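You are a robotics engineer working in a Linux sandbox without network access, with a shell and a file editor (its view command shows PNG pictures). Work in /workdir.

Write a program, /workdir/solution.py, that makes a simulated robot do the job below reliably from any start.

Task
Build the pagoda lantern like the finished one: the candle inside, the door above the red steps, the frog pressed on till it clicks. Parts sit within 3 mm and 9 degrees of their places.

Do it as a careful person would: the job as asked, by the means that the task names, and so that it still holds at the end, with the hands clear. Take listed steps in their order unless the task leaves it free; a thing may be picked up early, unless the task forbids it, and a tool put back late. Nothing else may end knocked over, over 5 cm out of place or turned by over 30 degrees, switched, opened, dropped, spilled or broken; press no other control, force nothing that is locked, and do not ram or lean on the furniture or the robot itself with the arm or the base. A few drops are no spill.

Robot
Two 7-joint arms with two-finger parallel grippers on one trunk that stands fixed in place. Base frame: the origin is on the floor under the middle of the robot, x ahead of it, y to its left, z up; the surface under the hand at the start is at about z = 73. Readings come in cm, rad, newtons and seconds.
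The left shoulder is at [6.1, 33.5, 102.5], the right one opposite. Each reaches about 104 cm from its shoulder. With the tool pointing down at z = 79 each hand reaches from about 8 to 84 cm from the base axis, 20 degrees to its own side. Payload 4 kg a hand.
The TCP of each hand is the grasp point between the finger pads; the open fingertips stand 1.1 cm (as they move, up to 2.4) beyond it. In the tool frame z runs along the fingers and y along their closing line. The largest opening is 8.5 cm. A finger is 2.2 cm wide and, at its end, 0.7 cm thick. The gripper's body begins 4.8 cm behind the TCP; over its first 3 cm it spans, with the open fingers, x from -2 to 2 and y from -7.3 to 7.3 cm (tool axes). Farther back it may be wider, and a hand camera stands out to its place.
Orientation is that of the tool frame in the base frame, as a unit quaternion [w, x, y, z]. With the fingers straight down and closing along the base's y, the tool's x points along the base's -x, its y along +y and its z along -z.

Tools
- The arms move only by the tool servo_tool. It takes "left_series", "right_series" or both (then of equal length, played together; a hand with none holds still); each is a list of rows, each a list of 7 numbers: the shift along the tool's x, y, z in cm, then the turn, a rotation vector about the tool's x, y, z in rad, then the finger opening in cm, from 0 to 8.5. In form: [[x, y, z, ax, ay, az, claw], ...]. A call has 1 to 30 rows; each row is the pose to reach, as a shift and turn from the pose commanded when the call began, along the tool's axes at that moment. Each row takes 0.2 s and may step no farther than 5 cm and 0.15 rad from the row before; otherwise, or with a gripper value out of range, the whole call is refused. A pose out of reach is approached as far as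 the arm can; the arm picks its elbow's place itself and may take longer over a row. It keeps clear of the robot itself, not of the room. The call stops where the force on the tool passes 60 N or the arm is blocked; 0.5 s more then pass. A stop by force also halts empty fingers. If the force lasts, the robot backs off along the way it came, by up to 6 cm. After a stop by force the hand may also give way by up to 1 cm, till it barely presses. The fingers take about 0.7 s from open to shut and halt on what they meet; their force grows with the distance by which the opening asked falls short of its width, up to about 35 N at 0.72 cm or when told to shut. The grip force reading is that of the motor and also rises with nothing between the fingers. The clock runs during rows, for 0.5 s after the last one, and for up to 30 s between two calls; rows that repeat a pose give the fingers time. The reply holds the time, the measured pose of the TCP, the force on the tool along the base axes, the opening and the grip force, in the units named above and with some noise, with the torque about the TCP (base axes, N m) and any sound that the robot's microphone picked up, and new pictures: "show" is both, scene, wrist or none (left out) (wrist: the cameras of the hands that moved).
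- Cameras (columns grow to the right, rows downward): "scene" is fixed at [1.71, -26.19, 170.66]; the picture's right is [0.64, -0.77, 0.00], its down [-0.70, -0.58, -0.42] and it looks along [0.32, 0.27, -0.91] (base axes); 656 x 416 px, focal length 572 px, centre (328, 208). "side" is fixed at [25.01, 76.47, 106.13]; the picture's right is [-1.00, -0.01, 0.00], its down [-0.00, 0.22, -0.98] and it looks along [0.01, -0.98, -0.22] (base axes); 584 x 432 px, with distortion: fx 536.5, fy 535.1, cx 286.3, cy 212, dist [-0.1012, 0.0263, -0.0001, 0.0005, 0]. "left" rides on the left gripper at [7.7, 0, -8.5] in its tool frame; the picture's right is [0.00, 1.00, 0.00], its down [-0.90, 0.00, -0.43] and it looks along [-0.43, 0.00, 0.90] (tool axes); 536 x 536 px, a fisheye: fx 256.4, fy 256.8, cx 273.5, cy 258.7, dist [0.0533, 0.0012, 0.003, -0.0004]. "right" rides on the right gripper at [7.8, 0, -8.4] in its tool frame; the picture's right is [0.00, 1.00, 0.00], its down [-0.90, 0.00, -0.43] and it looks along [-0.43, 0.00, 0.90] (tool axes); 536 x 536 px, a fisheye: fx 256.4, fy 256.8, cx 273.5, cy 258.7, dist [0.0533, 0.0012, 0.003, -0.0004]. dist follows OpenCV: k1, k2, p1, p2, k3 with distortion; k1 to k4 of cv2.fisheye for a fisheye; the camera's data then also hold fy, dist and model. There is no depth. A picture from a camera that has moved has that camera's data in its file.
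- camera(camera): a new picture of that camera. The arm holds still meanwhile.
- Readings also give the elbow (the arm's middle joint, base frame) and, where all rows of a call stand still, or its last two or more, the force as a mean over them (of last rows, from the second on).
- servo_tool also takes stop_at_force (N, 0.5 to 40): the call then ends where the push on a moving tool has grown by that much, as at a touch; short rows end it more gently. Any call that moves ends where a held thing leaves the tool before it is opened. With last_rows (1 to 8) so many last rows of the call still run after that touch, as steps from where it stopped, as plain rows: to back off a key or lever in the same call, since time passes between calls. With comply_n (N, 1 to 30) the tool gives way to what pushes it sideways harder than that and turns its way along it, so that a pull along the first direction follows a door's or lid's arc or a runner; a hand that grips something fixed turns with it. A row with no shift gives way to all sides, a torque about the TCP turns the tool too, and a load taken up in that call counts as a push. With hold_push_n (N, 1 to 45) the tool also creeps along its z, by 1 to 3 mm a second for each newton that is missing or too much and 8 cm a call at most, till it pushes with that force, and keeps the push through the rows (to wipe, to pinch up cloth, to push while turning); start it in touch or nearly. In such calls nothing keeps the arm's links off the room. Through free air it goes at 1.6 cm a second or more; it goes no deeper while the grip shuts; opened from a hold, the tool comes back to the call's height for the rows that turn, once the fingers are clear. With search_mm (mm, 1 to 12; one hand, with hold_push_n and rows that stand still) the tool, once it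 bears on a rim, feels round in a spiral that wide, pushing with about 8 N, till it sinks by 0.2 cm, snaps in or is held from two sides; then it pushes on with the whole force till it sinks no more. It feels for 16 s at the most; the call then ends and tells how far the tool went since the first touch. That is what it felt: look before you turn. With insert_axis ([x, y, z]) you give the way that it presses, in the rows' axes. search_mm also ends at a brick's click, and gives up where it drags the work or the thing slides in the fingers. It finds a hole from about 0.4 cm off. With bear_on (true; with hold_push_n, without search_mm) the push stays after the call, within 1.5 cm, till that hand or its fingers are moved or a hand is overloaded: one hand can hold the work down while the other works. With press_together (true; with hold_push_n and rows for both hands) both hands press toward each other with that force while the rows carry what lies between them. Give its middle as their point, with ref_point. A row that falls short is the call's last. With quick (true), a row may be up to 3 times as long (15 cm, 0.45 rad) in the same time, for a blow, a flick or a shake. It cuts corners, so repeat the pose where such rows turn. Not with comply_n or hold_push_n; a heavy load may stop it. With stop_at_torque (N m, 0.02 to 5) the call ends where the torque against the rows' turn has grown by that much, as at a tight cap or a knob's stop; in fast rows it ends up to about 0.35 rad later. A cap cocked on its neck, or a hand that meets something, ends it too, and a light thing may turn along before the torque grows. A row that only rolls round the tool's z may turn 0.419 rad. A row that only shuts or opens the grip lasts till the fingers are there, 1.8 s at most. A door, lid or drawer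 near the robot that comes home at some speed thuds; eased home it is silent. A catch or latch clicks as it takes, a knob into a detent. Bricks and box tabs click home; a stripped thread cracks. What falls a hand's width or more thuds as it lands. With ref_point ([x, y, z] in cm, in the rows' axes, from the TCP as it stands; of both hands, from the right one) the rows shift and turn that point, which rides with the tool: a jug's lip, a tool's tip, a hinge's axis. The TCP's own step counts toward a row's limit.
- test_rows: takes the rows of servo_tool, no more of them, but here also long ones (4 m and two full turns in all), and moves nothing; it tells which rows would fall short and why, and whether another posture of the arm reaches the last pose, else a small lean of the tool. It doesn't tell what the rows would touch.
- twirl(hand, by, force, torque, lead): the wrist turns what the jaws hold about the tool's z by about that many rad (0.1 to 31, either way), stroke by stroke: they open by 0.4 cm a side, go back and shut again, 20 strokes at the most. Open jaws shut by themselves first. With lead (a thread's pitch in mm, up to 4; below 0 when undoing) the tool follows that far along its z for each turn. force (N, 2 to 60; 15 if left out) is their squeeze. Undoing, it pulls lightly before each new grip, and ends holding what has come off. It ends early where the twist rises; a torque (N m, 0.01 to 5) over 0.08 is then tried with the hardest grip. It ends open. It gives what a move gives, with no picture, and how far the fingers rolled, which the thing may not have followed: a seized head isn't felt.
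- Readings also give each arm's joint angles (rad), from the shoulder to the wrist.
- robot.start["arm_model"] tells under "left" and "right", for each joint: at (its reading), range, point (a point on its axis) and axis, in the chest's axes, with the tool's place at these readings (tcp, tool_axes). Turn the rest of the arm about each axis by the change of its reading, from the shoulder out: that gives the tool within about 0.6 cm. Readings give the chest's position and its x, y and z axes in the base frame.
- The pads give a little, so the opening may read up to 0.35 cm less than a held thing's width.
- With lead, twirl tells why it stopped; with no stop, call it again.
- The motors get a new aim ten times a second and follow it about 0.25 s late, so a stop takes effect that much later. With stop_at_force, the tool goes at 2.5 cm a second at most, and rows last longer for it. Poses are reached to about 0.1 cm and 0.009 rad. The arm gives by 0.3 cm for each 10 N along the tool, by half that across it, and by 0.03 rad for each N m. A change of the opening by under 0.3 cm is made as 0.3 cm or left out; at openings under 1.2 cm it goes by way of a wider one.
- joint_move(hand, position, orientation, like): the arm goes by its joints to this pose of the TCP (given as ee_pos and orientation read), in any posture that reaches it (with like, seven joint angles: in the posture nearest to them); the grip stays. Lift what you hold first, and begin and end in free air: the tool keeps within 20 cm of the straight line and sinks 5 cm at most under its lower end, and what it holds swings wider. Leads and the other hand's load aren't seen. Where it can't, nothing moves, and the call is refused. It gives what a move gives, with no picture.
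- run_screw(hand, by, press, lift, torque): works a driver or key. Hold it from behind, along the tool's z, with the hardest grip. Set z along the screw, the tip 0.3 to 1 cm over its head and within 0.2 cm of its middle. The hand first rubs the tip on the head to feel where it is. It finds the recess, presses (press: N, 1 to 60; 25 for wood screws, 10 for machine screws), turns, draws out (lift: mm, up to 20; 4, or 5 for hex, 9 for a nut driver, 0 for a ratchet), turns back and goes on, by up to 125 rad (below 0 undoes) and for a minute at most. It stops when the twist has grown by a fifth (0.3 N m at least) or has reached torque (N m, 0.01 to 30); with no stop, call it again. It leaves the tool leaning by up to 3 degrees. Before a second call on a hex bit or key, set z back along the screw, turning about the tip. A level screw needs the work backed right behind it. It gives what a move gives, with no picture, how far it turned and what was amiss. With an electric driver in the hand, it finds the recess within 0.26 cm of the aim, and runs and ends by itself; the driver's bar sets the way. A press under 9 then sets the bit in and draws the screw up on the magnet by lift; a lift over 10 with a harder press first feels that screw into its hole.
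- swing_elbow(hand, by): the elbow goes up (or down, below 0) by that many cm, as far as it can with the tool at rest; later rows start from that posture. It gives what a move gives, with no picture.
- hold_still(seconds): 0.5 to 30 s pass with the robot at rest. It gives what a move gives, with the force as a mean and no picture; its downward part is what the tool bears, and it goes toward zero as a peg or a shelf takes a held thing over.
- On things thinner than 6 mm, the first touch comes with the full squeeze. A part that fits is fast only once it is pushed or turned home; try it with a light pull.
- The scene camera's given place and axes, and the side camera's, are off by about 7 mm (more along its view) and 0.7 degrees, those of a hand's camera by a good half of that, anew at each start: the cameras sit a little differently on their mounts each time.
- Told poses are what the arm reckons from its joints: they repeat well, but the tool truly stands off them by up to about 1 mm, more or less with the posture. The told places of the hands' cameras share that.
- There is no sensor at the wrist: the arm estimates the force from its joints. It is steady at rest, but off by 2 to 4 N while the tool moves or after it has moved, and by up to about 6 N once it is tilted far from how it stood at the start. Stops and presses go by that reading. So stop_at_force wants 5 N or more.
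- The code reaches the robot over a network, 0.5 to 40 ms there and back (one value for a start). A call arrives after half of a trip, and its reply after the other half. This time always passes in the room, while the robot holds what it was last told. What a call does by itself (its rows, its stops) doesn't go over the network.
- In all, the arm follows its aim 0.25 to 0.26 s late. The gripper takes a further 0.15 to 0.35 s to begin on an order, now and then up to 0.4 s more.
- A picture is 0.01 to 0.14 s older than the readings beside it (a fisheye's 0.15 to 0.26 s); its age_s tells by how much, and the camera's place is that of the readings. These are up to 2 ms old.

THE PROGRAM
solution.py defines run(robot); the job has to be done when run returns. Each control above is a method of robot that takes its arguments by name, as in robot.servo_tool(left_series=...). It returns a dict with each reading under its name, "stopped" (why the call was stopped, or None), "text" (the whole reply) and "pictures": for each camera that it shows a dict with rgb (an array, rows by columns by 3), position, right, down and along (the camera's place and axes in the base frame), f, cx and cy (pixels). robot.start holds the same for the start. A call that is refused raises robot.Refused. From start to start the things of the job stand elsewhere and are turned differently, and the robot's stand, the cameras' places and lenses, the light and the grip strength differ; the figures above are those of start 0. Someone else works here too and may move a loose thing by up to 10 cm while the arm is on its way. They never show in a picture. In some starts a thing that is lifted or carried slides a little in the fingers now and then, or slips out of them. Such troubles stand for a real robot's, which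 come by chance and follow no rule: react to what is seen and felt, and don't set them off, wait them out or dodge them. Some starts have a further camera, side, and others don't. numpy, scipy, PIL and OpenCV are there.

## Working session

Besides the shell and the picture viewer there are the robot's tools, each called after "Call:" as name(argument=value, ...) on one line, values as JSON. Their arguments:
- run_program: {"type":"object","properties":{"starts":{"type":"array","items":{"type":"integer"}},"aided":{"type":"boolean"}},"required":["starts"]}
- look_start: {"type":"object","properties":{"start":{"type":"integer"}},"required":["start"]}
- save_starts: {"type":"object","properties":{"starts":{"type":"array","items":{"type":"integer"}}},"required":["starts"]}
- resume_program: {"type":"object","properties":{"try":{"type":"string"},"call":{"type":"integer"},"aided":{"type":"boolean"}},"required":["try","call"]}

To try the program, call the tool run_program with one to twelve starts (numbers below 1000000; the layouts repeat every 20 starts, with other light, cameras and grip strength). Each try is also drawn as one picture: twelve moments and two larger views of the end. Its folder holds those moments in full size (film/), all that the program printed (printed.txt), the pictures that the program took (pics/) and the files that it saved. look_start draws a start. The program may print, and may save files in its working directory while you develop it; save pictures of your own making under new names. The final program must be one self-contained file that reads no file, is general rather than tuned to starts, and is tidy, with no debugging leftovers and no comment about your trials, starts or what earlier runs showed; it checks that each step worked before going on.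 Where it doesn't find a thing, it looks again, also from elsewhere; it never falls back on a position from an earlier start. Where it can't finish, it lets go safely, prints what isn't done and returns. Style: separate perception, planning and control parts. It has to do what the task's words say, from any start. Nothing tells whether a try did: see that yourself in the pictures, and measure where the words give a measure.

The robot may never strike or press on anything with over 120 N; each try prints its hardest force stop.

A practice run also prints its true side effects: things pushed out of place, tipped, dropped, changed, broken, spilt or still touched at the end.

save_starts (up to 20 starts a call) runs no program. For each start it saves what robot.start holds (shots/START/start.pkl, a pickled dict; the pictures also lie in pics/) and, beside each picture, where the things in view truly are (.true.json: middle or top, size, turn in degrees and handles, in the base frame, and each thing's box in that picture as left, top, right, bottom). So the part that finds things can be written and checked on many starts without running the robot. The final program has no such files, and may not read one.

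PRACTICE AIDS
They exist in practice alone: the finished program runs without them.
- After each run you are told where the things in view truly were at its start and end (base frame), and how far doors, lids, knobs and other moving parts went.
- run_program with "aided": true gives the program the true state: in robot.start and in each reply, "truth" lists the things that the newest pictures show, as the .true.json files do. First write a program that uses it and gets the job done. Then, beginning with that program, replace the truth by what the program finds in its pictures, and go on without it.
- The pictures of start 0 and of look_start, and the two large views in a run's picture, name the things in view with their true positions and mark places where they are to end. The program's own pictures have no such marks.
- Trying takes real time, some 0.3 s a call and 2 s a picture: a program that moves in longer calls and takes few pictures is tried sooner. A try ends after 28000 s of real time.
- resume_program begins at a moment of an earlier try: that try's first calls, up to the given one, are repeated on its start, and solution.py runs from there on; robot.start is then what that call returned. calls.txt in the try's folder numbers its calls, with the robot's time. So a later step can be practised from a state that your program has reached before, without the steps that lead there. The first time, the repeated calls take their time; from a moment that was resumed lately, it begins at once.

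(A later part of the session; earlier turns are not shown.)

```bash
        if way := Planner(self.scene, self.hold.kind).way_aside(arm, self.hold):
            arm.follow(way[0], 2.5)
            self.set_down(way[1])
        else:
            place = arm.tool() @ self.hold.pose
            self.set_down(self.hold.kind.shape.resting(place[:3, :3], [*apply(place, self.hold.kind.shape.centre * UP)[:2], TABLE]))

    def let_go(self):
        """Sets down what a hand holds, and lifts both hands clear of everything."""
        if self.holder and self.holder.read('grip_width') > self.hold.width - 0.6:
            self.put_aside()
        self.holder = self.hold = None
        for arm in (self.right, self.left):
            if 0 < arm.opening < arm.read('grip_width') - 0.2:
                arm.grip(arm.read('grip_width') + 1.2)
            arm.rise(np.inf)
            arm.opening = 8.5

    def finish(self):
        """Leaves the hands empty and clear of the work."""
        for _ in range(3):
            try:
                self.let_go()
                self.right.park()
                self.left.park()
                return
            except Setback as setback:
                print(f'Setback: {setback}')


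def run(robot):
    builder = Builder(robot)
    try:
        builder.build()
    finally:
        builder.finish()
        print(f'Not done: {"; ".join(builder.to_do())}.' if builder.to_do() else 'The lantern is finished.')
E
cd dev && python - <<'E'
from ed import *
sub('d_world.py','''counts as seen
''','''counts as seen
PLAIN_DOOR = 0.6            # the margin from which the door's side counts as known
''')
sub('d_world.py','return margin > 0.6','return margin > PLAIN_DOOR')
sub('d_world.py','''    def has_changed(self''','''    def shows(self, kind, view):
        """False where a near view shows a loose part's place without it."""
        agreed, seen = self._evidence_for(kind, [view]).agreement(kind.shape, self.loose[kind])
        return agreed > 0.2 or seen < 0.2

    def has_changed(self''')
between('f_control.py','    def settle(self','            gap = self','''    def settle(self, goal):
        """Moves to a stance near by and corrects till it is there exactly."""
        for _ in range(3):
            self.move(goal, 1.5)
''')
E
cd .. && ./build.sh && cat > dev/logs.py <<'E'
import numpy as np, builtins
from data import NAMES, truepose
TN={i:n for n,i in NAMES.items()}
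def attach(L,R,save):
    B=[]
    if not hasattr(L,'_orig'): L._orig={}
    F=open('log.txt','w') if save else None
    def say(*a): builtins.print('%3d'%R.n(),*a,file=F,flush=True)
    def loud(*a):
        say(*a)
        if save and 'is in place' not in a[0]: builtins.print(R.n(),a[0].replace('Setback: ','')[:75])
    L.print=loud; L.say=say
    def wrap(cls,name,after):
        if not hasattr(cls,name): return
        f=L._orig.setdefault((cls,name),getattr(cls,name))
        def g(*a,**k):
            r=f(*a,**k); after(r,*a,**k); return r
        setattr(cls,name,g)
    def vs(kind,P):
        t=R.truth.get(TN[L.KINDS.index(kind)])
        if not t: return ''
        if t['tilt']>4 or L.tilt_of(P)>.05: return 'cerr %s tilt %d true %d z %.1f'%(L.apply(P,kind.shape.centre)-t['centre'],np.degrees(L.tilt_of(P)),t['tilt'],t['centre'][2])
        T=truepose(t); return 'err %s %d tilt %s'%(P[:3,3]-T[:3,3],round(np.degrees(L.wrap(L.yaw_of(P)-L.yaw_of(T),kind.symmetry))) if kind.symmetry else 0,t['tilt'])
    def six(P): return '%s %s'%(P[:3,3],np.degrees(L.turn_vector(P)).round(1))
    wrap(L.Builder,'__init__',lambda r,b,robot:B.append(b))
    wrap(L.Scene,'survey',lambda r,s,v:say('survey',len(v),'built',s.built,'missing',[k.name for k in s.missing()],'tipped',[(k.name,round(np.degrees(L.tilt_of(p)))) for k,p in s.loose.items() if L.tilt_of(p)>.1]))
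    wrap(L,'calibrate',lambda r,*a:say('calib',r[0][:3],np.degrees(r[0][3:]),r[1]))
    wrap(L.Scene,'refine',lambda r,s,k,v:say('  refine',k.name,r,vs(k,s.loose[k])))
    f=L._orig.setdefault((L.Scene,'examine'),L.Scene.examine)
    def ex(s,k,v,reach):
        import pickle
        snap=dict(kind=L.KINDS.index(k),n=R.n(),count=len(v),reach=reach,table=(s.table.low,s.table.high),sample=s.sample,tower=s.tower,built=s.built,clutter=s.clutter,loose={L.KINDS.index(a):b for a,b in s.loose.items()},truth=dict(R.truth))
        if save: pickle.dump(snap,open('exam%03d.pkl'%R.n(),'wb'))
        r=f(s,k,v,reach); say('EXAMINE',k.name,len(v),r,vs(k,s.loose[k])); return r
    L.Scene.examine=ex
    wrap(L.Scene,'face',lambda r,s,k,v:say('  face',k.name,r,vs(k,s.loose[k])))
    wrap(L.Builder,'door_faces_steps',lambda r,b:say('  door',r))
    wrap(L.Scene,'refine_tower',lambda r,s,*a:say('  tower',r,s.tower[:2,3],round(np.degrees(L.yaw_of(s.tower)),1),vs(L.PLINTH,s.tower)))
    wrap(L.Planner,'transfer',lambda r,p,*a:say('plan',p.kind.name,r and (r.arm.name,'reform' if r.trip.posture is not None else '',np.degrees(r.trip.legs[-1][-1][3:]).round(),np.degrees(r.way[-1,3:]-r.way[0,3:]).round(),r.grasp.opening,round(np.degrees(L.tilt_of(r.target)))),'' if r else '%d grasps'%len(list(p.grasps()))))
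    wrap(L.Hold,'_watch',lambda r,h,place,v:say('  hold moved',six(np.linalg.inv(place)@v.tool@h.pose),'bias',(np.linalg.inv(h.first)@h.first_seen)[:3,3]))
    wrap(L.Hold,'update',lambda r,h,v:say('  slid',r,six(np.linalg.inv(h.first)@h.pose)))
    wrap(L.Scene,'top_sits',lambda r,s,v:say('  top',r,vs(L.KINDS[s.built-1],s.seat_of(L.KINDS[s.built-1]))))
    def moved(r,arm,goal,step=3.5,touch=None):
        b=B[0]
        if step<.4 or r:
            gap=(arm.tool()@b.hold.pose)[2,3]-b.scene.seat_of(b.hold.kind)[2,3] if b.hold else arm.stance()[2]-goal[2]
            say('  push',touch,r,'gap %.2f'%gap,arm.read('ft_force'),R.last.get('heard',''))
    wrap(L.Arm,'move',moved)
    def called(r,arm,control,aim,**a):
        if R.last.get('heard'): say('  heard',R.last['heard'])
        if 'like' in a: say('  joint_move',np.array(a['like']),arm.joints())
    wrap(L.Arm,'_call',called)
    return B
E
cat > dev/plantest.py <<'E'
import sys; sys.path.insert(0,'/workdir/dev'); sys.path.insert(0,'/workdir')
from lantern import *; from data import *; import time
np.set_printoptions(precision=1,suppress=True,linewidth=200)
class FakeArm:
    def __init__(s,name,st):
        s.name=name; s.side=1 if name=='left' else -1
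        s.model=Kinematics(st['arm_model'][name],pose(st['chest position'],np.array(st['chest axes']).T)); s.home=np.array([42,8*s.side,HIGH])
        s.s=np.array([30,50*s.side,HIGH,1.2*s.side,0]); s.q=next(s.model.postures(s.s))
    def stance(s): return s.s
    def joints(s): return s.q
def scene_of(n):
    al={t['name']:t for f in glob.glob(f'/workdir/shots/{n}/pics/*.true.json') for t in json.load(open(f))['things']}; sam=al['finished pagoda lantern']
    sc=Scene(); c=np.array(sam['centre'][:2]); sc.table=Table(c+[-37.7,-46.5],c+[6.3,55]); sc.sample=truepose(sam); sc.tower=truepose(al['lantern plinth'])
    sc.loose={KINDS[i]:truepose(al[n]) for n,i in NAMES.items() if i}
    sc.clutter=grid(c[0]-17.7+np.arange(-10,10,.5),c[1]+27.5+np.arange(-10,10,.5),TABLE).reshape(-1,3)
    return sc
def tell(T,p,k):
    if T is None: return '  NONE(%d)     '%len(list(p.grasps()))
    g=T.grasp.stance; d=T.way[-1]
    return '%s%s%4d%4d%5d%4d %.1f %d'%(T.arm.name[0],' ' if T.trip.posture is None else '*',np.degrees(wrap(g[3])),np.degrees(g[4]),np.degrees(d[3]-g[3]),np.degrees(d[4]),T.grasp.opening-T.grasp.width,np.degrees(tilt_of(T.target)))
if __name__=='__main__':
  lying=sys.argv[1]=='l'; rng=np.random.default_rng(0)
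  for n in map(int,sys.argv[1+lying:]):
    st=pickle.load(open(f'/workdir/shots/{n}/start.pkl','rb')); sc=scene_of(n); arms=[FakeArm(h,st) for h in('right','left')]; out=[]; t=time.time()
    for k in KINDS[1:]:
        if lying: sc.loose[k]=k.shape.resting(turn(UP*rng.uniform(0,7))@k.rotations([rng.choice(k.lying)])[0],sc.loose[k][:3,3]); out.append('%3d'%np.degrees(tilt_of(sc.loose[k])))
        p=Planner(sc,k); T=p.transfer([(0,arms[0]),(5,arms[1])],Planner.free_places if lying else Planner.seats,[])
        out.append(tell(T,p,k))
        if T is not None and not lying:
            d=stance_of(T.target@T.grasp.pose,T.way[-1,3]); T.arm.q=T.arm.model.trace(T.trip.joints,np.vstack([raised(T.grasp.stance,LOOK),*T.way,raised(d,LOOK)])); T.arm.s=raised(d,LOOK)
        del sc.loose[k]; sc.built+=1
    print('%2d'%n,'|'.join(out),round(time.time()-t),flush=True)
E
(python dev/plantest.py $(seq 0 19) > /tmp/a.txt 2>&1 &) ; timeout 550 python dev/plantest.py l 0 1 2 3 4 5 6 7; cat /tmp/a.txt
```

```text
 0 138|r   75  -9    0  60 1.8 67| 89|r   16  40  -60 -40 1.8 9| 89|r    6  30  -59 -40 1.8 19| 89|r  146   0  -59  60 1.8 29|144|  NONE(0)     |137|r*  63 -20    0  60 1.8 56|137|  NONE(35)     |105|r*  15  49    0 -40 1.8 14 8
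 1 138|r* -32  59    0 -40 1.8 37| 89|r*   1  40    0 -40 1.8 9| 89|r   13  50  -59 -39 1.8 0| 89|r  -67  50    0 -39 1.8 0|144|l   70  59    0 -40 1.8 43|137|r  166 -40    0  60 1.8 36|137|r*  37 -29   59  60 1.0 46|105|l* -59 -19  -60  45 1.8 39 7
 2  89|r  -10 -40    0  49 1.8 0| 89|r*-130 -40   59  49 1.8 0| 89|r*  88 -20    0  60 1.8 9| 89|r*  79 -40    0  49 1.8 0|144|l*-113  59    0 -40 1.8 43| 89|r* -26 -40    0  49 1.8 0|137|r*  33  29   60 -40 1.0 66|105|  NONE(0)      7
 3 138|r  -99  59    0 -40 1.8 37|180|r  -83  59    0 -40 1.8 79| 89|  NONE(3)     | 89|r  -70  50    0 -39 1.8 0|144|r*-149  60  -59 -40 1.8 43| 89|r* 124  50    0 -39 1.8 0|137|l*  14 -40   59  60 1.0 36|105|l*  -3  49  -59 -40 1.8 14 6
 4 138|r -165 -20  -59  60 1.8 57| 89|r*  49  -9    0  60 1.8 19| 89|r* -50 -40    0  45 1.8 4| 89|r*-121  50    0 -39 1.8 0|144|  NONE(2)     | 89|r* -22 -40    0  49 1.8 0|137|r* -88 -40    0  60 1.0 36|105|r*  69 -19   59  60 1.8 24 6
 5 138|r -146 -20 -120  60 1.8 57| 89|r  -26  50    0 -39 1.8 0| 89|r* -83 -20    0  60 1.8 9| 89|r   -8  50    0 -39 1.8 0|144|  NONE(0)     |137|r* -45 -29    0  60 1.8 46|137|r*-119  -9   60  60 1.0 66|105|r*   0 -39  -60  45 1.8 19 5
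 6 138|r  -40  49    0 -40 1.8 47| 89|r*-159 -30  -59  59 1.8 0| 89|r* -17 -30  -59  45 1.8 14| 89|r*-100 -40   59  49 1.8 0|144|  NONE(0)     |137|r*  52 -40 -120  60 1.8 36|137|r  -90  60    0 -40 1.0 36|105|r   80  39    0 -40 1.8 24 7
 7  89|  NONE(36)     |180|r  146 -40    0  60 1.8 79| 89|r*  72 -30   59  45 1.8 14| 89|r   11  50    0 -39 1.8 0|144|r* 176  60    0 -40 1.8 43| 89|  NONE(0)     |137|r*  20 -20  119  60 1.0 56|105|r*  -9  -9  -59  60 1.8 34 5
 0 r  -10   0  -11   0 1.8 0|r    3   0  -24   0 1.8 0|r    0   0    8   0 1.8 0|r  -38   0   17   0 1.8 0|r    0   0  -22   0 1.8 0|r  -35   0   13   0 1.8 0|r   -4   0  -16   0 1.8 0|r    1   0  -22   0 1.8 0 6
 1 r  -15   0   -3   0 1.8 0|r*  47   0   23   0 1.8 0|r  -27   0    9   0 1.8 0|r    4   0  -22   0 1.8 0|r    0   0  -19   0 1.8 0|r  -13   0   -5   0 1.8 0|r    9  -8  -27  -8 1.8 0|r  175   8   77   8 1.8 0 4
 2 r   27   0  -63   0 1.8 0|r   58   0   -4   0 1.8 0|r   38   0  -14   0 1.8 0|r   14   0  -49   0 1.8 0|r   -4  -8  -30  -8 1.8 0|r*  73   0  -18   0 1.8 0|r    0   0  -36   0 1.8 0|r    4  -8   49  -8 1.8 0 4
 3 r*  34   0    0   0 1.8 0|r   54   0  -19   0 1.8 0|r   -5 -15    9 -15 1.8 0|r   -4   8 -140   8 1.8 0|r*  22  -8   12  -8 1.8 0|r   48   0  -14   0 1.8 0|r    7   0   27   0 1.8 0|r   93   0  121   0 1.8 0 4
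 4 r   27   0  -25   0 1.8 0|r   20   0  -18   0 1.8 0|r  -24   0   -4   0 1.8 0|r   47   0  134   0 1.8 0|r   11   0   -9   0 1.8 0|r   -9   0   11   0 1.8 0|r    6   0   -4   0 1.8 0|r  -44   0 -134   0 1.8 0 4
 5 r  -18   0  -44   0 1.8 0|r   40   0  -12   0 1.8 0|r -122  -8   30  -8 1.8 0|r  -58   0 -184   0 1.8 0|r  -11  -8   38  -8 1.8 0|r   40   0  -13   0 1.8 0|r  -34   0  -28   0 1.8 0|r   34  -8   -6  -8 1.8 0 4
 6 r   36   0  -22   0 1.8 0|r   -6   0   20   0 1.8 0|r   18   0   -4   0 1.8 0|r  -97 -15   20 -15 1.8 0|r   -6   0   20   0 1.8 0|r*  60   0   43   0 1.8 0|r*  18   0   -4   0 1.8 0|r    6   0    6   0 1.8 0 4
 7 r  -11   0  -29   0 1.8 0|r  -63   0   22   0 1.8 0|r  -21   0   10   0 1.8 0|r  -35   0   -5   0 1.8 0|r   -6  -8  -35  -8 1.8 0|l* -59  -8   18  -8 1.8 0|r   -2   0  -38   0 1.8 0|r  -29   0 -101   0 1.8 0 4
 8 r   -3  -8  -11  -8 1.8 0|r   11  -8  -26  -8 1.8 0|r  -15  -8    1  -8 1.8 0|r  -20   8  -83   8 1.8 0|l   -9   0   -5   0 1.8 0|r   31 -15  -46 -15 1.8 0|r   16 -15  -31 -15 1.8 0|r* 165  15   90  15 1.8 0 4
 9 r   29 -15  -15 -15 1.8 0|r   -4   0   18   0 1.8 0|r   23   0  -10   0 1.8 0|r  -76   0  -90   0 1.8 0|r   -6   0   20   0 1.8 0|r*  62   0   41   0 1.8 0|r* -19   0   33   0 1.8 0|r   40   0 -116   0 1.8 0 4
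10 r  -24   0   -5   0 1.8 0|r   17   0  -47   0 1.8 0|r   -1   0    1   0 1.8 0|r*  -2   0  152   0 1.8 0|r    4 -15  -34 -15 1.8 0|r  -13   0  -16   0 1.8 0|r  -20   0   -9   0 1.8 0|r  -24   8  -95   8 1.8 0 4
11 r    9   0  -35   0 1.8 0|r   20   0  -47   0 1.8 0|r    9   0   -6   0 1.8 0|r   11   0   52   0 1.8 0|r  -29   0    2   0 1.8 0|l   41   0   21   0 1.8 0|r   24   0   39   0 1.8 0|r   73   0   80   0 1.8 0 4
```

```bash
cd /workdir; ls; wc -l src/*.py; cat build.sh; cat solution.py; cat /tmp/a.txt | tail -30
```

```text
__pycache__
build.sh
dev
lantern.py
lst.py
pics
runs
shots
solution.py
src
start0
t.py
t2.py
   257 src/a_shapes.py
   168 src/b_camera.py
   334 src/c_find.py
   244 src/d_world.py
   392 src/e_plan.py
   152 src/f_control.py
   356 src/g_task.py
  1903 total
#!/bin/sh
cd /workdir; python - <<'P'
import glob
open('lantern.py','w').write('\n\n'.join(open(f).read() for f in sorted(glob.glob('src/*.py'))))
P
import sys; sys.path[:0]=['/workdir/dev','/workdir']
import lantern, rec
def run(robot): rec.run(lantern, robot)
 0 r  -10   0  -11   0 1.8 0|r    3   0  -24   0 1.8 0|r    0   0    8   0 1.8 0|r  -38   0   17   0 1.8 0|r    0   0  -22   0 1.8 0|r  -35   0   13   0 1.8 0|r   -4   0  -16   0 1.8 0|r    1   0  -22   0 1.8 0 6
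 1 r  -15   0   -3   0 1.8 0|r*  47   0   23   0 1.8 0|r  -27   0    9   0 1.8 0|r    4   0  -22   0 1.8 0|r    0   0  -19   0 1.8 0|r  -13   0   -5   0 1.8 0|r    9  -8  -27  -8 1.8 0|r  175   8   77   8 1.8 0 4
 2 r   27   0  -63   0 1.8 0|r   58   0   -4   0 1.8 0|r   38   0  -14   0 1.8 0|r   14   0  -49   0 1.8 0|r   -4  -8  -30  -8 1.8 0|r*  73   0  -18   0 1.8 0|r    0   0  -36   0 1.8 0|r    4  -8   49  -8 1.8 0 4
 3 r*  34   0    0   0 1.8 0|r   54   0  -19   0 1.8 0|r   -5 -15    9 -15 1.8 0|r   -4   8 -140   8 1.8 0|r*  22  -8   12  -8 1.8 0|r   48   0  -14   0 1.8 0|r    7   0   27   0 1.8 0|r   93   0  121   0 1.8 0 4
 4 r   27   0  -25   0 1.8 0|r   20   0  -18   0 1.8 0|r  -24   0   -4   0 1.8 0|r   47   0  134   0 1.8 0|r   11   0   -9   0 1.8 0|r   -9   0   11   0 1.8 0|r    6   0   -4   0 1.8 0|r  -44   0 -134   0 1.8 0 4
 5 r  -18   0  -44   0 1.8 0|r   40   0  -12   0 1.8 0|r -122  -8   30  -8 1.8 0|r  -58   0 -184   0 1.8 0|r  -11  -8   38  -8 1.8 0|r   40   0  -13   0 1.8 0|r  -34   0  -28   0 1.8 0|r   34  -8   -6  -8 1.8 0 4
 6 r   36   0  -22   0 1.8 0|r   -6   0   20   0 1.8 0|r   18   0   -4   0 1.8 0|r  -97 -15   20 -15 1.8 0|r   -6   0   20   0 1.8 0|r*  60   0   43   0 1.8 0|r*  18   0   -4   0 1.8 0|r    6   0    6   0 1.8 0 4
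 7 r  -11   0  -29   0 1.8 0|r  -63   0   22   0 1.8 0|r  -21   0   10   0 1.8 0|r  -35   0   -5   0 1.8 0|r   -6  -8  -35  -8 1.8 0|l* -59  -8   18  -8 1.8 0|r   -2   0  -38   0 1.8 0|r  -29   0 -101   0 1.8 0 4
 8 r   -3  -8  -11  -8 1.8 0|r   11  -8  -26  -8 1.8 0|r  -15  -8    1  -8 1.8 0|r  -20   8  -83   8 1.8 0|l   -9   0   -5   0 1.8 0|r   31 -15  -46 -15 1.8 0|r   16 -15  -31 -15 1.8 0|r* 165  15   90  15 1.8 0 4
 9 r   29 -15  -15 -15 1.8 0|r   -4   0   18   0 1.8 0|r   23   0  -10   0 1.8 0|r  -76   0  -90   0 1.8 0|r   -6   0   20   0 1.8 0|r*  62   0   41   0 1.8 0|r* -19   0   33   0 1.8 0|r   40   0 -116   0 1.8 0 4
10 r  -24   0   -5   0 1.8 0|r   17   0  -47   0 1.8 0|r   -1   0    1   0 1.8 0|r*  -2   0  152   0 1.8 0|r    4 -15  -34 -15 1.8 0|r  -13   0  -16   0 1.8 0|r  -20   0   -9   0 1.8 0|r  -24   8  -95   8 1.8 0 4
11 r    9   0  -35   0 1.8 0|r   20   0  -47   0 1.8 0|r    9   0   -6   0 1.8 0|r   11   0   52   0 1.8 0|r  -29   0    2   0 1.8 0|l   41   0   21   0 1.8 0|r   24   0   39   0 1.8 0|r   73   0   80   0 1.8 0 4
12 r*   0   0   -9   0 1.8 0|r  -10   0    1   0 1.8 0|r   -2   0   -6   0 1.8 0|r   65   0  106   0 1.8 0|l   -4   0   -3   0 1.8 0|r  140  -8   31  -8 1.8 0|r   16   0  -24   0 1.8 0|r    0   0   -8   0 1.8 0 4
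13 r  -20   0   19   0 1.8 0|r   -8   0    7   0 1.8 0|r   -6   0    6   0 1.8 0|r  -67   0  -22   0 1.8 0|r   20   0  -21   0 1.8 0|r    4   0   -5   0 1.8 0|r  -21   0   20   0 1.8 0|r*  49   0  -50   0 1.8 0 4
14 r*  47   0   -4   0 1.8 0|r  112   0   19   0 1.8 0|r   -2   0   13   0 1.8 0|r   76   0   55   0 1.8 0|r  -69   0   21   0 1.8 0|r  -10   0  -38   0 1.8 0|r  -26   0  -22   0 1.8 0|r  -12   0  -36   0 1.8 0 4
15 r    0   0   19   0 1.8 0|r   45   0  -25   0 1.8 0|r  -29   0  -11   0 1.8 0|r  -82   0 -167   0 1.8 0|r*  18   0    0   0 1.8 0|r   38   0  -18   0 1.8 0|r   -1   0   20   0 1.8 0|r  -37   0 -123   0 1.8 0 4
16 r -155   8  -20   8 1.8 0|r  -26  -8   31  -8 1.8 0|r  -33  -8    7  -8 1.8 0|r -137  -8  142  -8 1.8 0|r   27  -8  -23  -8 1.8 0|r   -4  -8    8  -8 1.8 0|r   13 -15   -9 -15 1.8 0|r -144 -15  149 -15 1.8 0 4
17 r  -35   8   -4   8 1.8 0|r  -53   0   13   0 1.8 0|r    0   0  -10   0 1.8 0|r   27   0 -157   0 1.8 0|r  -72   0   32   0 1.8 0|r  -70   0   30   0 1.8 0|r  -13   0  -25   0 1.8 0|r -132   0  -86   0 1.8 0 5
18 r   65  -8   10  -8 1.8 0|r*  55   0   20   0 1.8 0|r    1   0   13   0 1.8 0|r  -67   0 -126   0 1.8 0|r   20   0  -34   0 1.8 0|r   18   0  -32   0 1.8 0|r   99   0  -23   0 1.8 0|r   24   0 -128   0 1.8 0 4
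19 r   18   0  -30   0 1.8 0|r  -15   0    4   0 1.8 0|r -104  -8    2  -8 1.8 0|r   55   0   23   0 1.8 0|r  -10   0   -1   0 1.8 0|r   13   0  -24   0 1.8 0|r   -8   0   -3   0 1.8 0|r  -28   0   17   0 1.8 0 4
```

```bash
cd /workdir; cat src/g_task.py
```

```text
# ---------------------------------------------------------------------------------- the job

# Stances high over the table from which the right hand surveys it; the later rounds see behind things.
OUTLOOKS = [[(45, -24, 108, -0.26, -0.26), (42, -4, 108, -0.26, -0.26), (40, 16, 108, -0.26, -0.26)],
            [(50, 5, 108, -1.6, 0), (50, -28, 108, 0.8, 0)],
            [(30, -15, 108, 0, 0), (38, 14, 108, 0.9, -0.2)]]
# Ways to look at a thing from near by: the TCP's height over its foot, its standoff and the pitch.
FROM_ABOVE = (8, 0, 0), (11, 0, 0), (15, 2, 0)
FROM_ASIDE = (10.5, 6, 0), (10.5, 0, -0.4), (14, 8, 0)
FROM_HIGH = (15, 0, 0), (19, 2, 0), (24, 4, 0)
NUDGES = 0.17 * np.array([(0, 0), (0, 0), (1, 0), (-1, 0), (0, 1), (0, -1), (1, 1), (-1, -1), (1, -1), (-1, 1)])
FROG_BACK = np.array([0.0, 0.0, 3.1])
HOVER = 1.5                 # a part this far above its seat is just clear of the peg
SEATED = 0.33               # a part that stops less than this above its seat has gone over the peg
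SURVEYS = 20                # the job is given up after so many fresh beginnings


class Builder:
    """Carries out the job step by step, and checks each step."""

    def __init__(self, robot):
        readings = dict(robot.start)
        self.right, self.left = Arm(robot, 'right', readings), Arm(robot, 'left', readings)
        self.scene = Scene()
        self.holder = self.hold = None      # the arm that holds a part, and how it holds it
        self.shunned = {kind: [] for kind in KINDS}
        self.clicked = False

    def to_do(self):
        """What isn't done yet, in words."""
        steps = [f'the {kind.name} is not in place' for kind in KINDS[self.scene.built:]]
        return steps or ['the frog is not pressed home'] * (not self.clicked)

    def build(self):
        for _ in range(SURVEYS):
            try:
                self.let_go()
                self.survey()
                while self.to_do():
                    if self.scene.built == len(KINDS):
                        self.press_frog()
                    elif not self.add(KINDS[self.scene.built]):
                        break
            except Setback as setback:
                print(f'Setback: {setback}')
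            if not self.to_do():
                return

    # ------------------------------------------------------------------ looking

    def use(self, arm):
        """Gets the other arm out of the way and this one's camera calibrated."""
        (self.left if arm is self.right else self.right).park()
        if not arm.calibrated:
            self.calibrate(arm)

    def calibrate(self, arm, views=()):
        planner, views = Planner(self.scene), list(views)
        stances = planner.calibration_stances(arm)
        for stance in stances:
            if trip := planner.visit(arm, stance):
                arm.travel(trip)
                views.append(arm.look())
        error, matches = calibrate(views, stances[0]) if stances else (None, 0)
        if matches < 60:
            raise Setback(f'the {arm.name} camera sees too little to be calibrated')
        arm.mount_error, arm.calibrated = error, True

    def survey(self):
        """Finds everything anew, from more and more places as long as something is missing."""
        arm, scene, views = self.right, self.scene, []
        self.left.park()
        for stances in OUTLOOKS:
            for stance in stances:
                if trip := next(trips(arm, np.array(stance), partial(overhead, arm.model)), None):
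                    arm.travel(trip)
                    views.append(arm.look())
            scene.survey(views)
            if scene.sample is not None and not arm.calibrated:
                self.calibrate(arm, views)
                views = [view.remounted(arm.mount_error) for view in views]
                scene.survey(views)
            if scene.sample is not None and not scene.missing():
                break
        if scene.sample is None or scene.tower is None:
            raise Setback('the plinth or the finished lantern is not to be seen')
        if scene.trusted is None:
            scene.trusted = dict(scene.loose)
        if scene.built == 1 and COLUMN in scene.loose:
            self.inspect_plinth()

    def close_views(self, place, ways, count):
        """Yields up to so many views of a thing, each from another side where that can be."""
        planner, yaws = Planner(self.scene), []
        for arm in sorted((self.right, self.left), key=lambda each: each.side * (28 - place[1, 3])):
            lookouts = list(planner.lookouts(arm, place, ways))
            while lookouts and len(yaws) < count:
                lookouts.sort(key=lambda entry: entry[0] + sum(6 * max(1.5 - abs(wrap(entry[1][3] - yaw)), 0) for yaw in yaws))
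                stance = lookouts.pop(0)[1]
                self.use(arm)
                if trip := planner.visit(arm, stance):
                    arm.opening = 8.5
                    arm.travel(trip)
                    yaws.append(stance[3])
                    yield arm.look()

    def inspect_plinth(self):
        for view in self.close_views(self.scene.tower, FROM_HIGH, 1):
            if not self.scene.refine_tower(view):
                raise Setback('the plinth is no longer in its place')
            self.scene.tower = face_steps(self.scene.tower, Evidence([view], self.scene.table))

    def examine(self, kind):
        """Looks from several sides how a part lies. One that is nowhere on the table is sought on the tower."""
        lost = kind not in self.scene.loose
        place = self.scene.loose.setdefault(kind, shifted(self.scene.seat_of(kind), UP))
        middle = apply(place, kind.shape.centre)
        views = list(self.close_views(upright([*middle[:2], max(middle[2] - 3, TABLE)], 0), FROM_ASIDE, 4))
        if not views or not self.scene.examine(kind, views, 6 if lost else 2):
            raise Setback(f'the {kind.name} is not to be seen')

    def find_front(self, kind):
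        """Looks closely which way the chamber's door or the frog faces. Returns the views that show it."""
        views = []
        for view in self.close_views(self.scene.loose[kind], *((FROM_ASIDE, 6) if kind is CHAMBER else (FROM_ABOVE, 2))):
            views.append(view)
            if not self.scene.refine(kind, views[-1:]):
                raise Setback(f'the {kind.name} is no longer in its place')
            if self.scene.face(kind, views) and kind is CHAMBER:
                return views
        return views if kind is FROG else None

    def check_top(self, arm):
        """Makes sure that the part just added sits right; otherwise it counts as loose again."""
        kind = KINDS[self.scene.built - 1]
        sits = self.scene.top_sits(arm.look())
        if sits and kind is CHAMBER:
            sits = self.door_faces_steps()
        if not sits and not self.clicked:
            self.scene.built -= 1
            raise Setback(f'the {kind.name} does not sit as it should')
        print(f'The {kind.name} is in place.' if sits else 'The frog has clicked, but seems to sit askew.')

    def door_faces_steps(self):
        """False where near views of the tower plainly show the door on another side than the steps."""
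        seat, views = self.scene.seat_of(CHAMBER), []
        for view in self.close_views(seat, FROM_ASIDE, 3):
            views.append(view)
            place, margin = face_door(seat, Evidence(views, self.scene.table))
            if margin > PLAIN_DOOR:
                return place[:3, 0] @ seat[:3, 0] > 0.5
        return True

    # ------------------------------------------------------------------ moving parts

    def add(self, kind):
        """Puts the next part on the tower. False where something had to be moved on the table instead."""
        if self.scene.is_doubtful(kind):
            self.examine(kind)
        transfer = None
        if stands(self.scene.loose[kind]) and len(self.shunned[kind]) < 2:
            views = self.find_front(kind) if kind.symmetry > QUARTER else []
            transfer = views is not None and self.approach(kind, Planner.seats, views)
        if not transfer:
            self.restand(kind)
            return False
        self.pick(kind, transfer, 0.2)
        self.carry(transfer)
        self.seat(transfer.target)
        if kind is FROG:
            transfer.arm.press(45, 0.4)
        self.release()
        self.scene.built += 1
        self.clicked = kind is FROG and transfer.arm.snapped
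        self.check_top(transfer.arm)
        return True

    def restand(self, kind):
        """Stands a part on an open spot of the table; where no hand gets at it, its nearest neighbour instead."""
        loose = self.scene.loose
        gaps = {other: np.linalg.norm((place - loose[kind])[:3, 3]) - other.shape.radius for other, place in loose.items()}
        for each in sorted(loose, key=lambda other: (other is not kind, gaps[other]))[:3]:
            if each is not kind and self.scene.is_doubtful(each):
                self.examine(each)
            if transfer := self.approach(each, Planner.free_places):
                print(f'Standing the {each.name} on an open spot.')
                self.pick(each, transfer, 1.3)
                self.carry(transfer)
                self.set_down(transfer.target)
                self.shunned[kind].clear()
                return
        raise Setback(f'no hand gets at the {kind.name}')

    def approach(self, kind, targets, views=()):
        """Plans a part's transfer and brings the open hand over it, where it checks the plan by a close look."""
        for _ in range(4):
            arms = [(0, self.right), (4 if self.left.calibrated else 6, self.left)]
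            transfer = Planner(self.scene, kind).transfer(arms, targets, self.shunned[kind])
            if transfer is None:
                return None
            arm, before = transfer.arm, self.scene.loose[kind]
            stance = arm.stance()
            self.use(arm)
            if not np.allclose(arm.stance(), stance, atol=0.2):
                continue
            arm.opening = transfer.grasp.opening
            arm.travel(transfer.trip)
            view = arm.look()
            if not self.scene.refine(kind, [view]) or self.scene.has_changed(view):
                raise Setback(f'things round the {kind.name} are no longer in their places')
            if kind is FROG and targets is Planner.seats:
                views = [*views, view] if np.linalg.norm((self.scene.loose[kind] - before)[:3, 3]) < 0.6 else [view]
                self.scene.face(kind, views)
            change = np.linalg.inv(before) @ self.scene.loose[kind]
            if np.linalg.norm(change[:3, 3]) < 0.6 and np.linalg.norm(turn_vector(change)) < 0.2:
                return transfer
        raise Setback(f'the {kind.name} keeps showing in other places')

    def pick(self, kind, transfer, shortfall):
        """Takes the part, also where the fingers meet something up to that far before their aim."""
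        arm, grasp, place = transfer.arm, transfer.grasp, self.scene.loose[kind]
        stance = stance_of(place @ grasp.pose)
        arm.settle(raised(stance, LOOK - 1))
        if not self.scene.shows(kind, arm.look()):
            raise Setback(f'the {kind.name} is no longer in its place')
        self.shunned[kind].append((arm, stance))
        self.scene.trusted.pop(kind, None)
        if not arm.feel(stance, 1.5):
            arm.settle(stance)
        elif arm.stance()[2] > stance[2] + shortfall:
            raise Setback(f'the hand met something on its way to the {kind.name}')
        else:
            arm.move(raised(arm.stance(), 0.15))
        if abs(arm.grip(grasp.width - 0.8) - grasp.width + 0.05) > 0.35:
            raise Setback(f'the fingers did not close on the {kind.name} as they should')
        self.holder, self.hold = arm, Hold(kind, grasp.width, place, arm.look(), self.scene.table)
        del self.scene.loose[kind]
        self.shunned[kind].pop()

    def carry(self, transfer):
        """Brings the held part to just above its target."""
        way = transfer.way
        start = self.holder.stance(way[0, 3])
        goal = raised(stance_of(transfer.target @ np.linalg.inv(self.hold.pose), way[-1, 3]), ARRIVE)
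        lifted = np.array([*start[:2], max(way[0, 2], start[2] + 1), *start[3:]])
        self.holder.follow([np.array([start, lifted]), np.vstack([lifted, way[1:]]), np.array([way[-1], goal])], 2.5)

    def aim(self, target):
        """Looks at the held part and the tower. Returns the seat, turned like the target, and the stance that fills it."""
        kind, view = self.hold.kind, self.holder.look()
        if not self.hold.update(view):
            raise Setback(f'the {kind.name} has shifted too much in the fingers')
        if not self.scene.refine_tower(view, [(kind.shape, view.tool @ self.hold.pose)]):
            raise Setback('the tower is no longer in its place')
        seat = shifted(self.scene.seat_of(kind), self.scene.plumb())
        seat = seat @ upright((0, 0, 0), kind.nearest_turn(yaw_of(np.linalg.inv(seat) @ target)))
        return seat, self.hold.stance_for(seat)

    def seat(self, target):
        """Lowers the held part over its peg; where it lands on top instead, looks again and feels round."""
        arm, name = self.holder, self.hold.kind.name
        seat, stance = self.aim(target)
        arm.settle(raised(stance, ARRIVE - 0.5))
        for nudge in NUDGES:
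            if arm.feel(raised(stance, HOVER), 1.5):        # the part has slid lower than it last showed
                arm.move(raised(arm.stance(), 0.5))
            seat, stance = self.aim(target)
            stance[:2] += turn(UP * yaw_of(seat))[:2, :2] @ nudge
            arm.settle(raised(stance, HOVER))
            if not arm.feel(raised(stance, -0.8), 0.25, 5):
                raise Setback(f'the {name} met no seat')
            if (arm.tool() @ self.hold.pose)[2, 3] - seat[2, 3] < SEATED:
                return
            arm.move(raised(stance, HOVER), 1.0)
        raise Setback(f'the {name} does not go onto its seat')

    def set_down(self, place):
        """Lowers the held part till it touches, at about that place, and lets it go."""
        self.holder.feel(raised(self.hold.stance_for(place), -1.5), 0.5, 5)
        self.release()

    def release(self):
        arm = self.holder
        arm.grip(self.hold.width + 1.2)
        self.holder = self.hold = None
        arm.rise(LOOK + 1)

    def press_frog(self):
        """Presses on the frog's back with the shut fingertips, where it didn't click while it was held."""
        planner, seat = Planner(self.scene), self.scene.seat_of(FROG)
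        for arm, quarters, pitch in itertools.product((self.right, self.left), (1, -1, 0, 2), (0, -0.2)):
            rotation = [yaw_of(seat) + quarters * QUARTER, pitch]
            reach = FROG_BACK - tool_pose([0, 0, 0, *rotation])[:3, 2] * fingertip(0)
            above = raised(np.array([*seat[:3, 3] + reach, *rotation]), LOOK)
            if planner.visit(arm, above):
                self.use(arm)
                arm.opening = 8.5
                arm.travel(planner.visit(arm, above))
                if not self.scene.refine_tower(arm.look()):
                    raise Setback('the tower is no longer in its place')
                stance = np.array([*self.scene.seat_of(FROG)[:3, 3] + reach, *rotation])
                arm.grip(0)
                arm.settle(raised(stance, 1.5))
                arm.snapped = False
                if arm.feel(raised(stance, -1.2), 0.25) and not arm.snapped:
                    arm.press(50, 0.6)
                arm.rise(LOOK)
                self.clicked = arm.snapped
                arm.grip(8.5)
                self.check_top(arm)
                if not self.clicked:
                    raise Setback('the frog has not clicked')
                return
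        raise Setback('no hand reaches the frog')

    def put_aside(self):
        """Sets the held part down on an open spot; where there's no way to one, on what is below it."""
        arm = self.holder
        arm.rise(3)
        if way := Planner(self.scene, self.hold.kind).way_aside(arm, self.hold):
            arm.follow(way[0], 2.5)
            self.set_down(way[1])
        else:
            place = arm.tool() @ self.hold.pose
            self.set_down(self.hold.kind.shape.resting(place[:3, :3], [*apply(place, self.hold.kind.shape.centre * UP)[:2], TABLE]))

    def let_go(self):
        """Sets down what a hand holds, and lifts both hands clear of everything."""
        if self.holder and self.holder.read('grip_width') > self.hold.width - 0.6:
            self.put_aside()
        self.holder = self.hold = None
        for arm in (self.right, self.left):
            if 0 < arm.opening < arm.read('grip_width') - 0.2:
                arm.grip(arm.read('grip_width') + 1.2)
            arm.rise(np.inf)
            arm.opening = 8.5

    def finish(self):
        """Leaves the hands empty and clear of the work."""
        for _ in range(3):
            try:
                self.let_go()
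                self.right.park()
                self.left.park()
                return
            except Setback as setback:
                print(f'Setback: {setback}')


def run(robot):
    builder = Builder(robot)
    try:
        builder.build()
    finally:
        builder.finish()
        print(f'Not done: {"; ".join(builder.to_do())}.' if builder.to_do() else 'The lantern is finished.')
```

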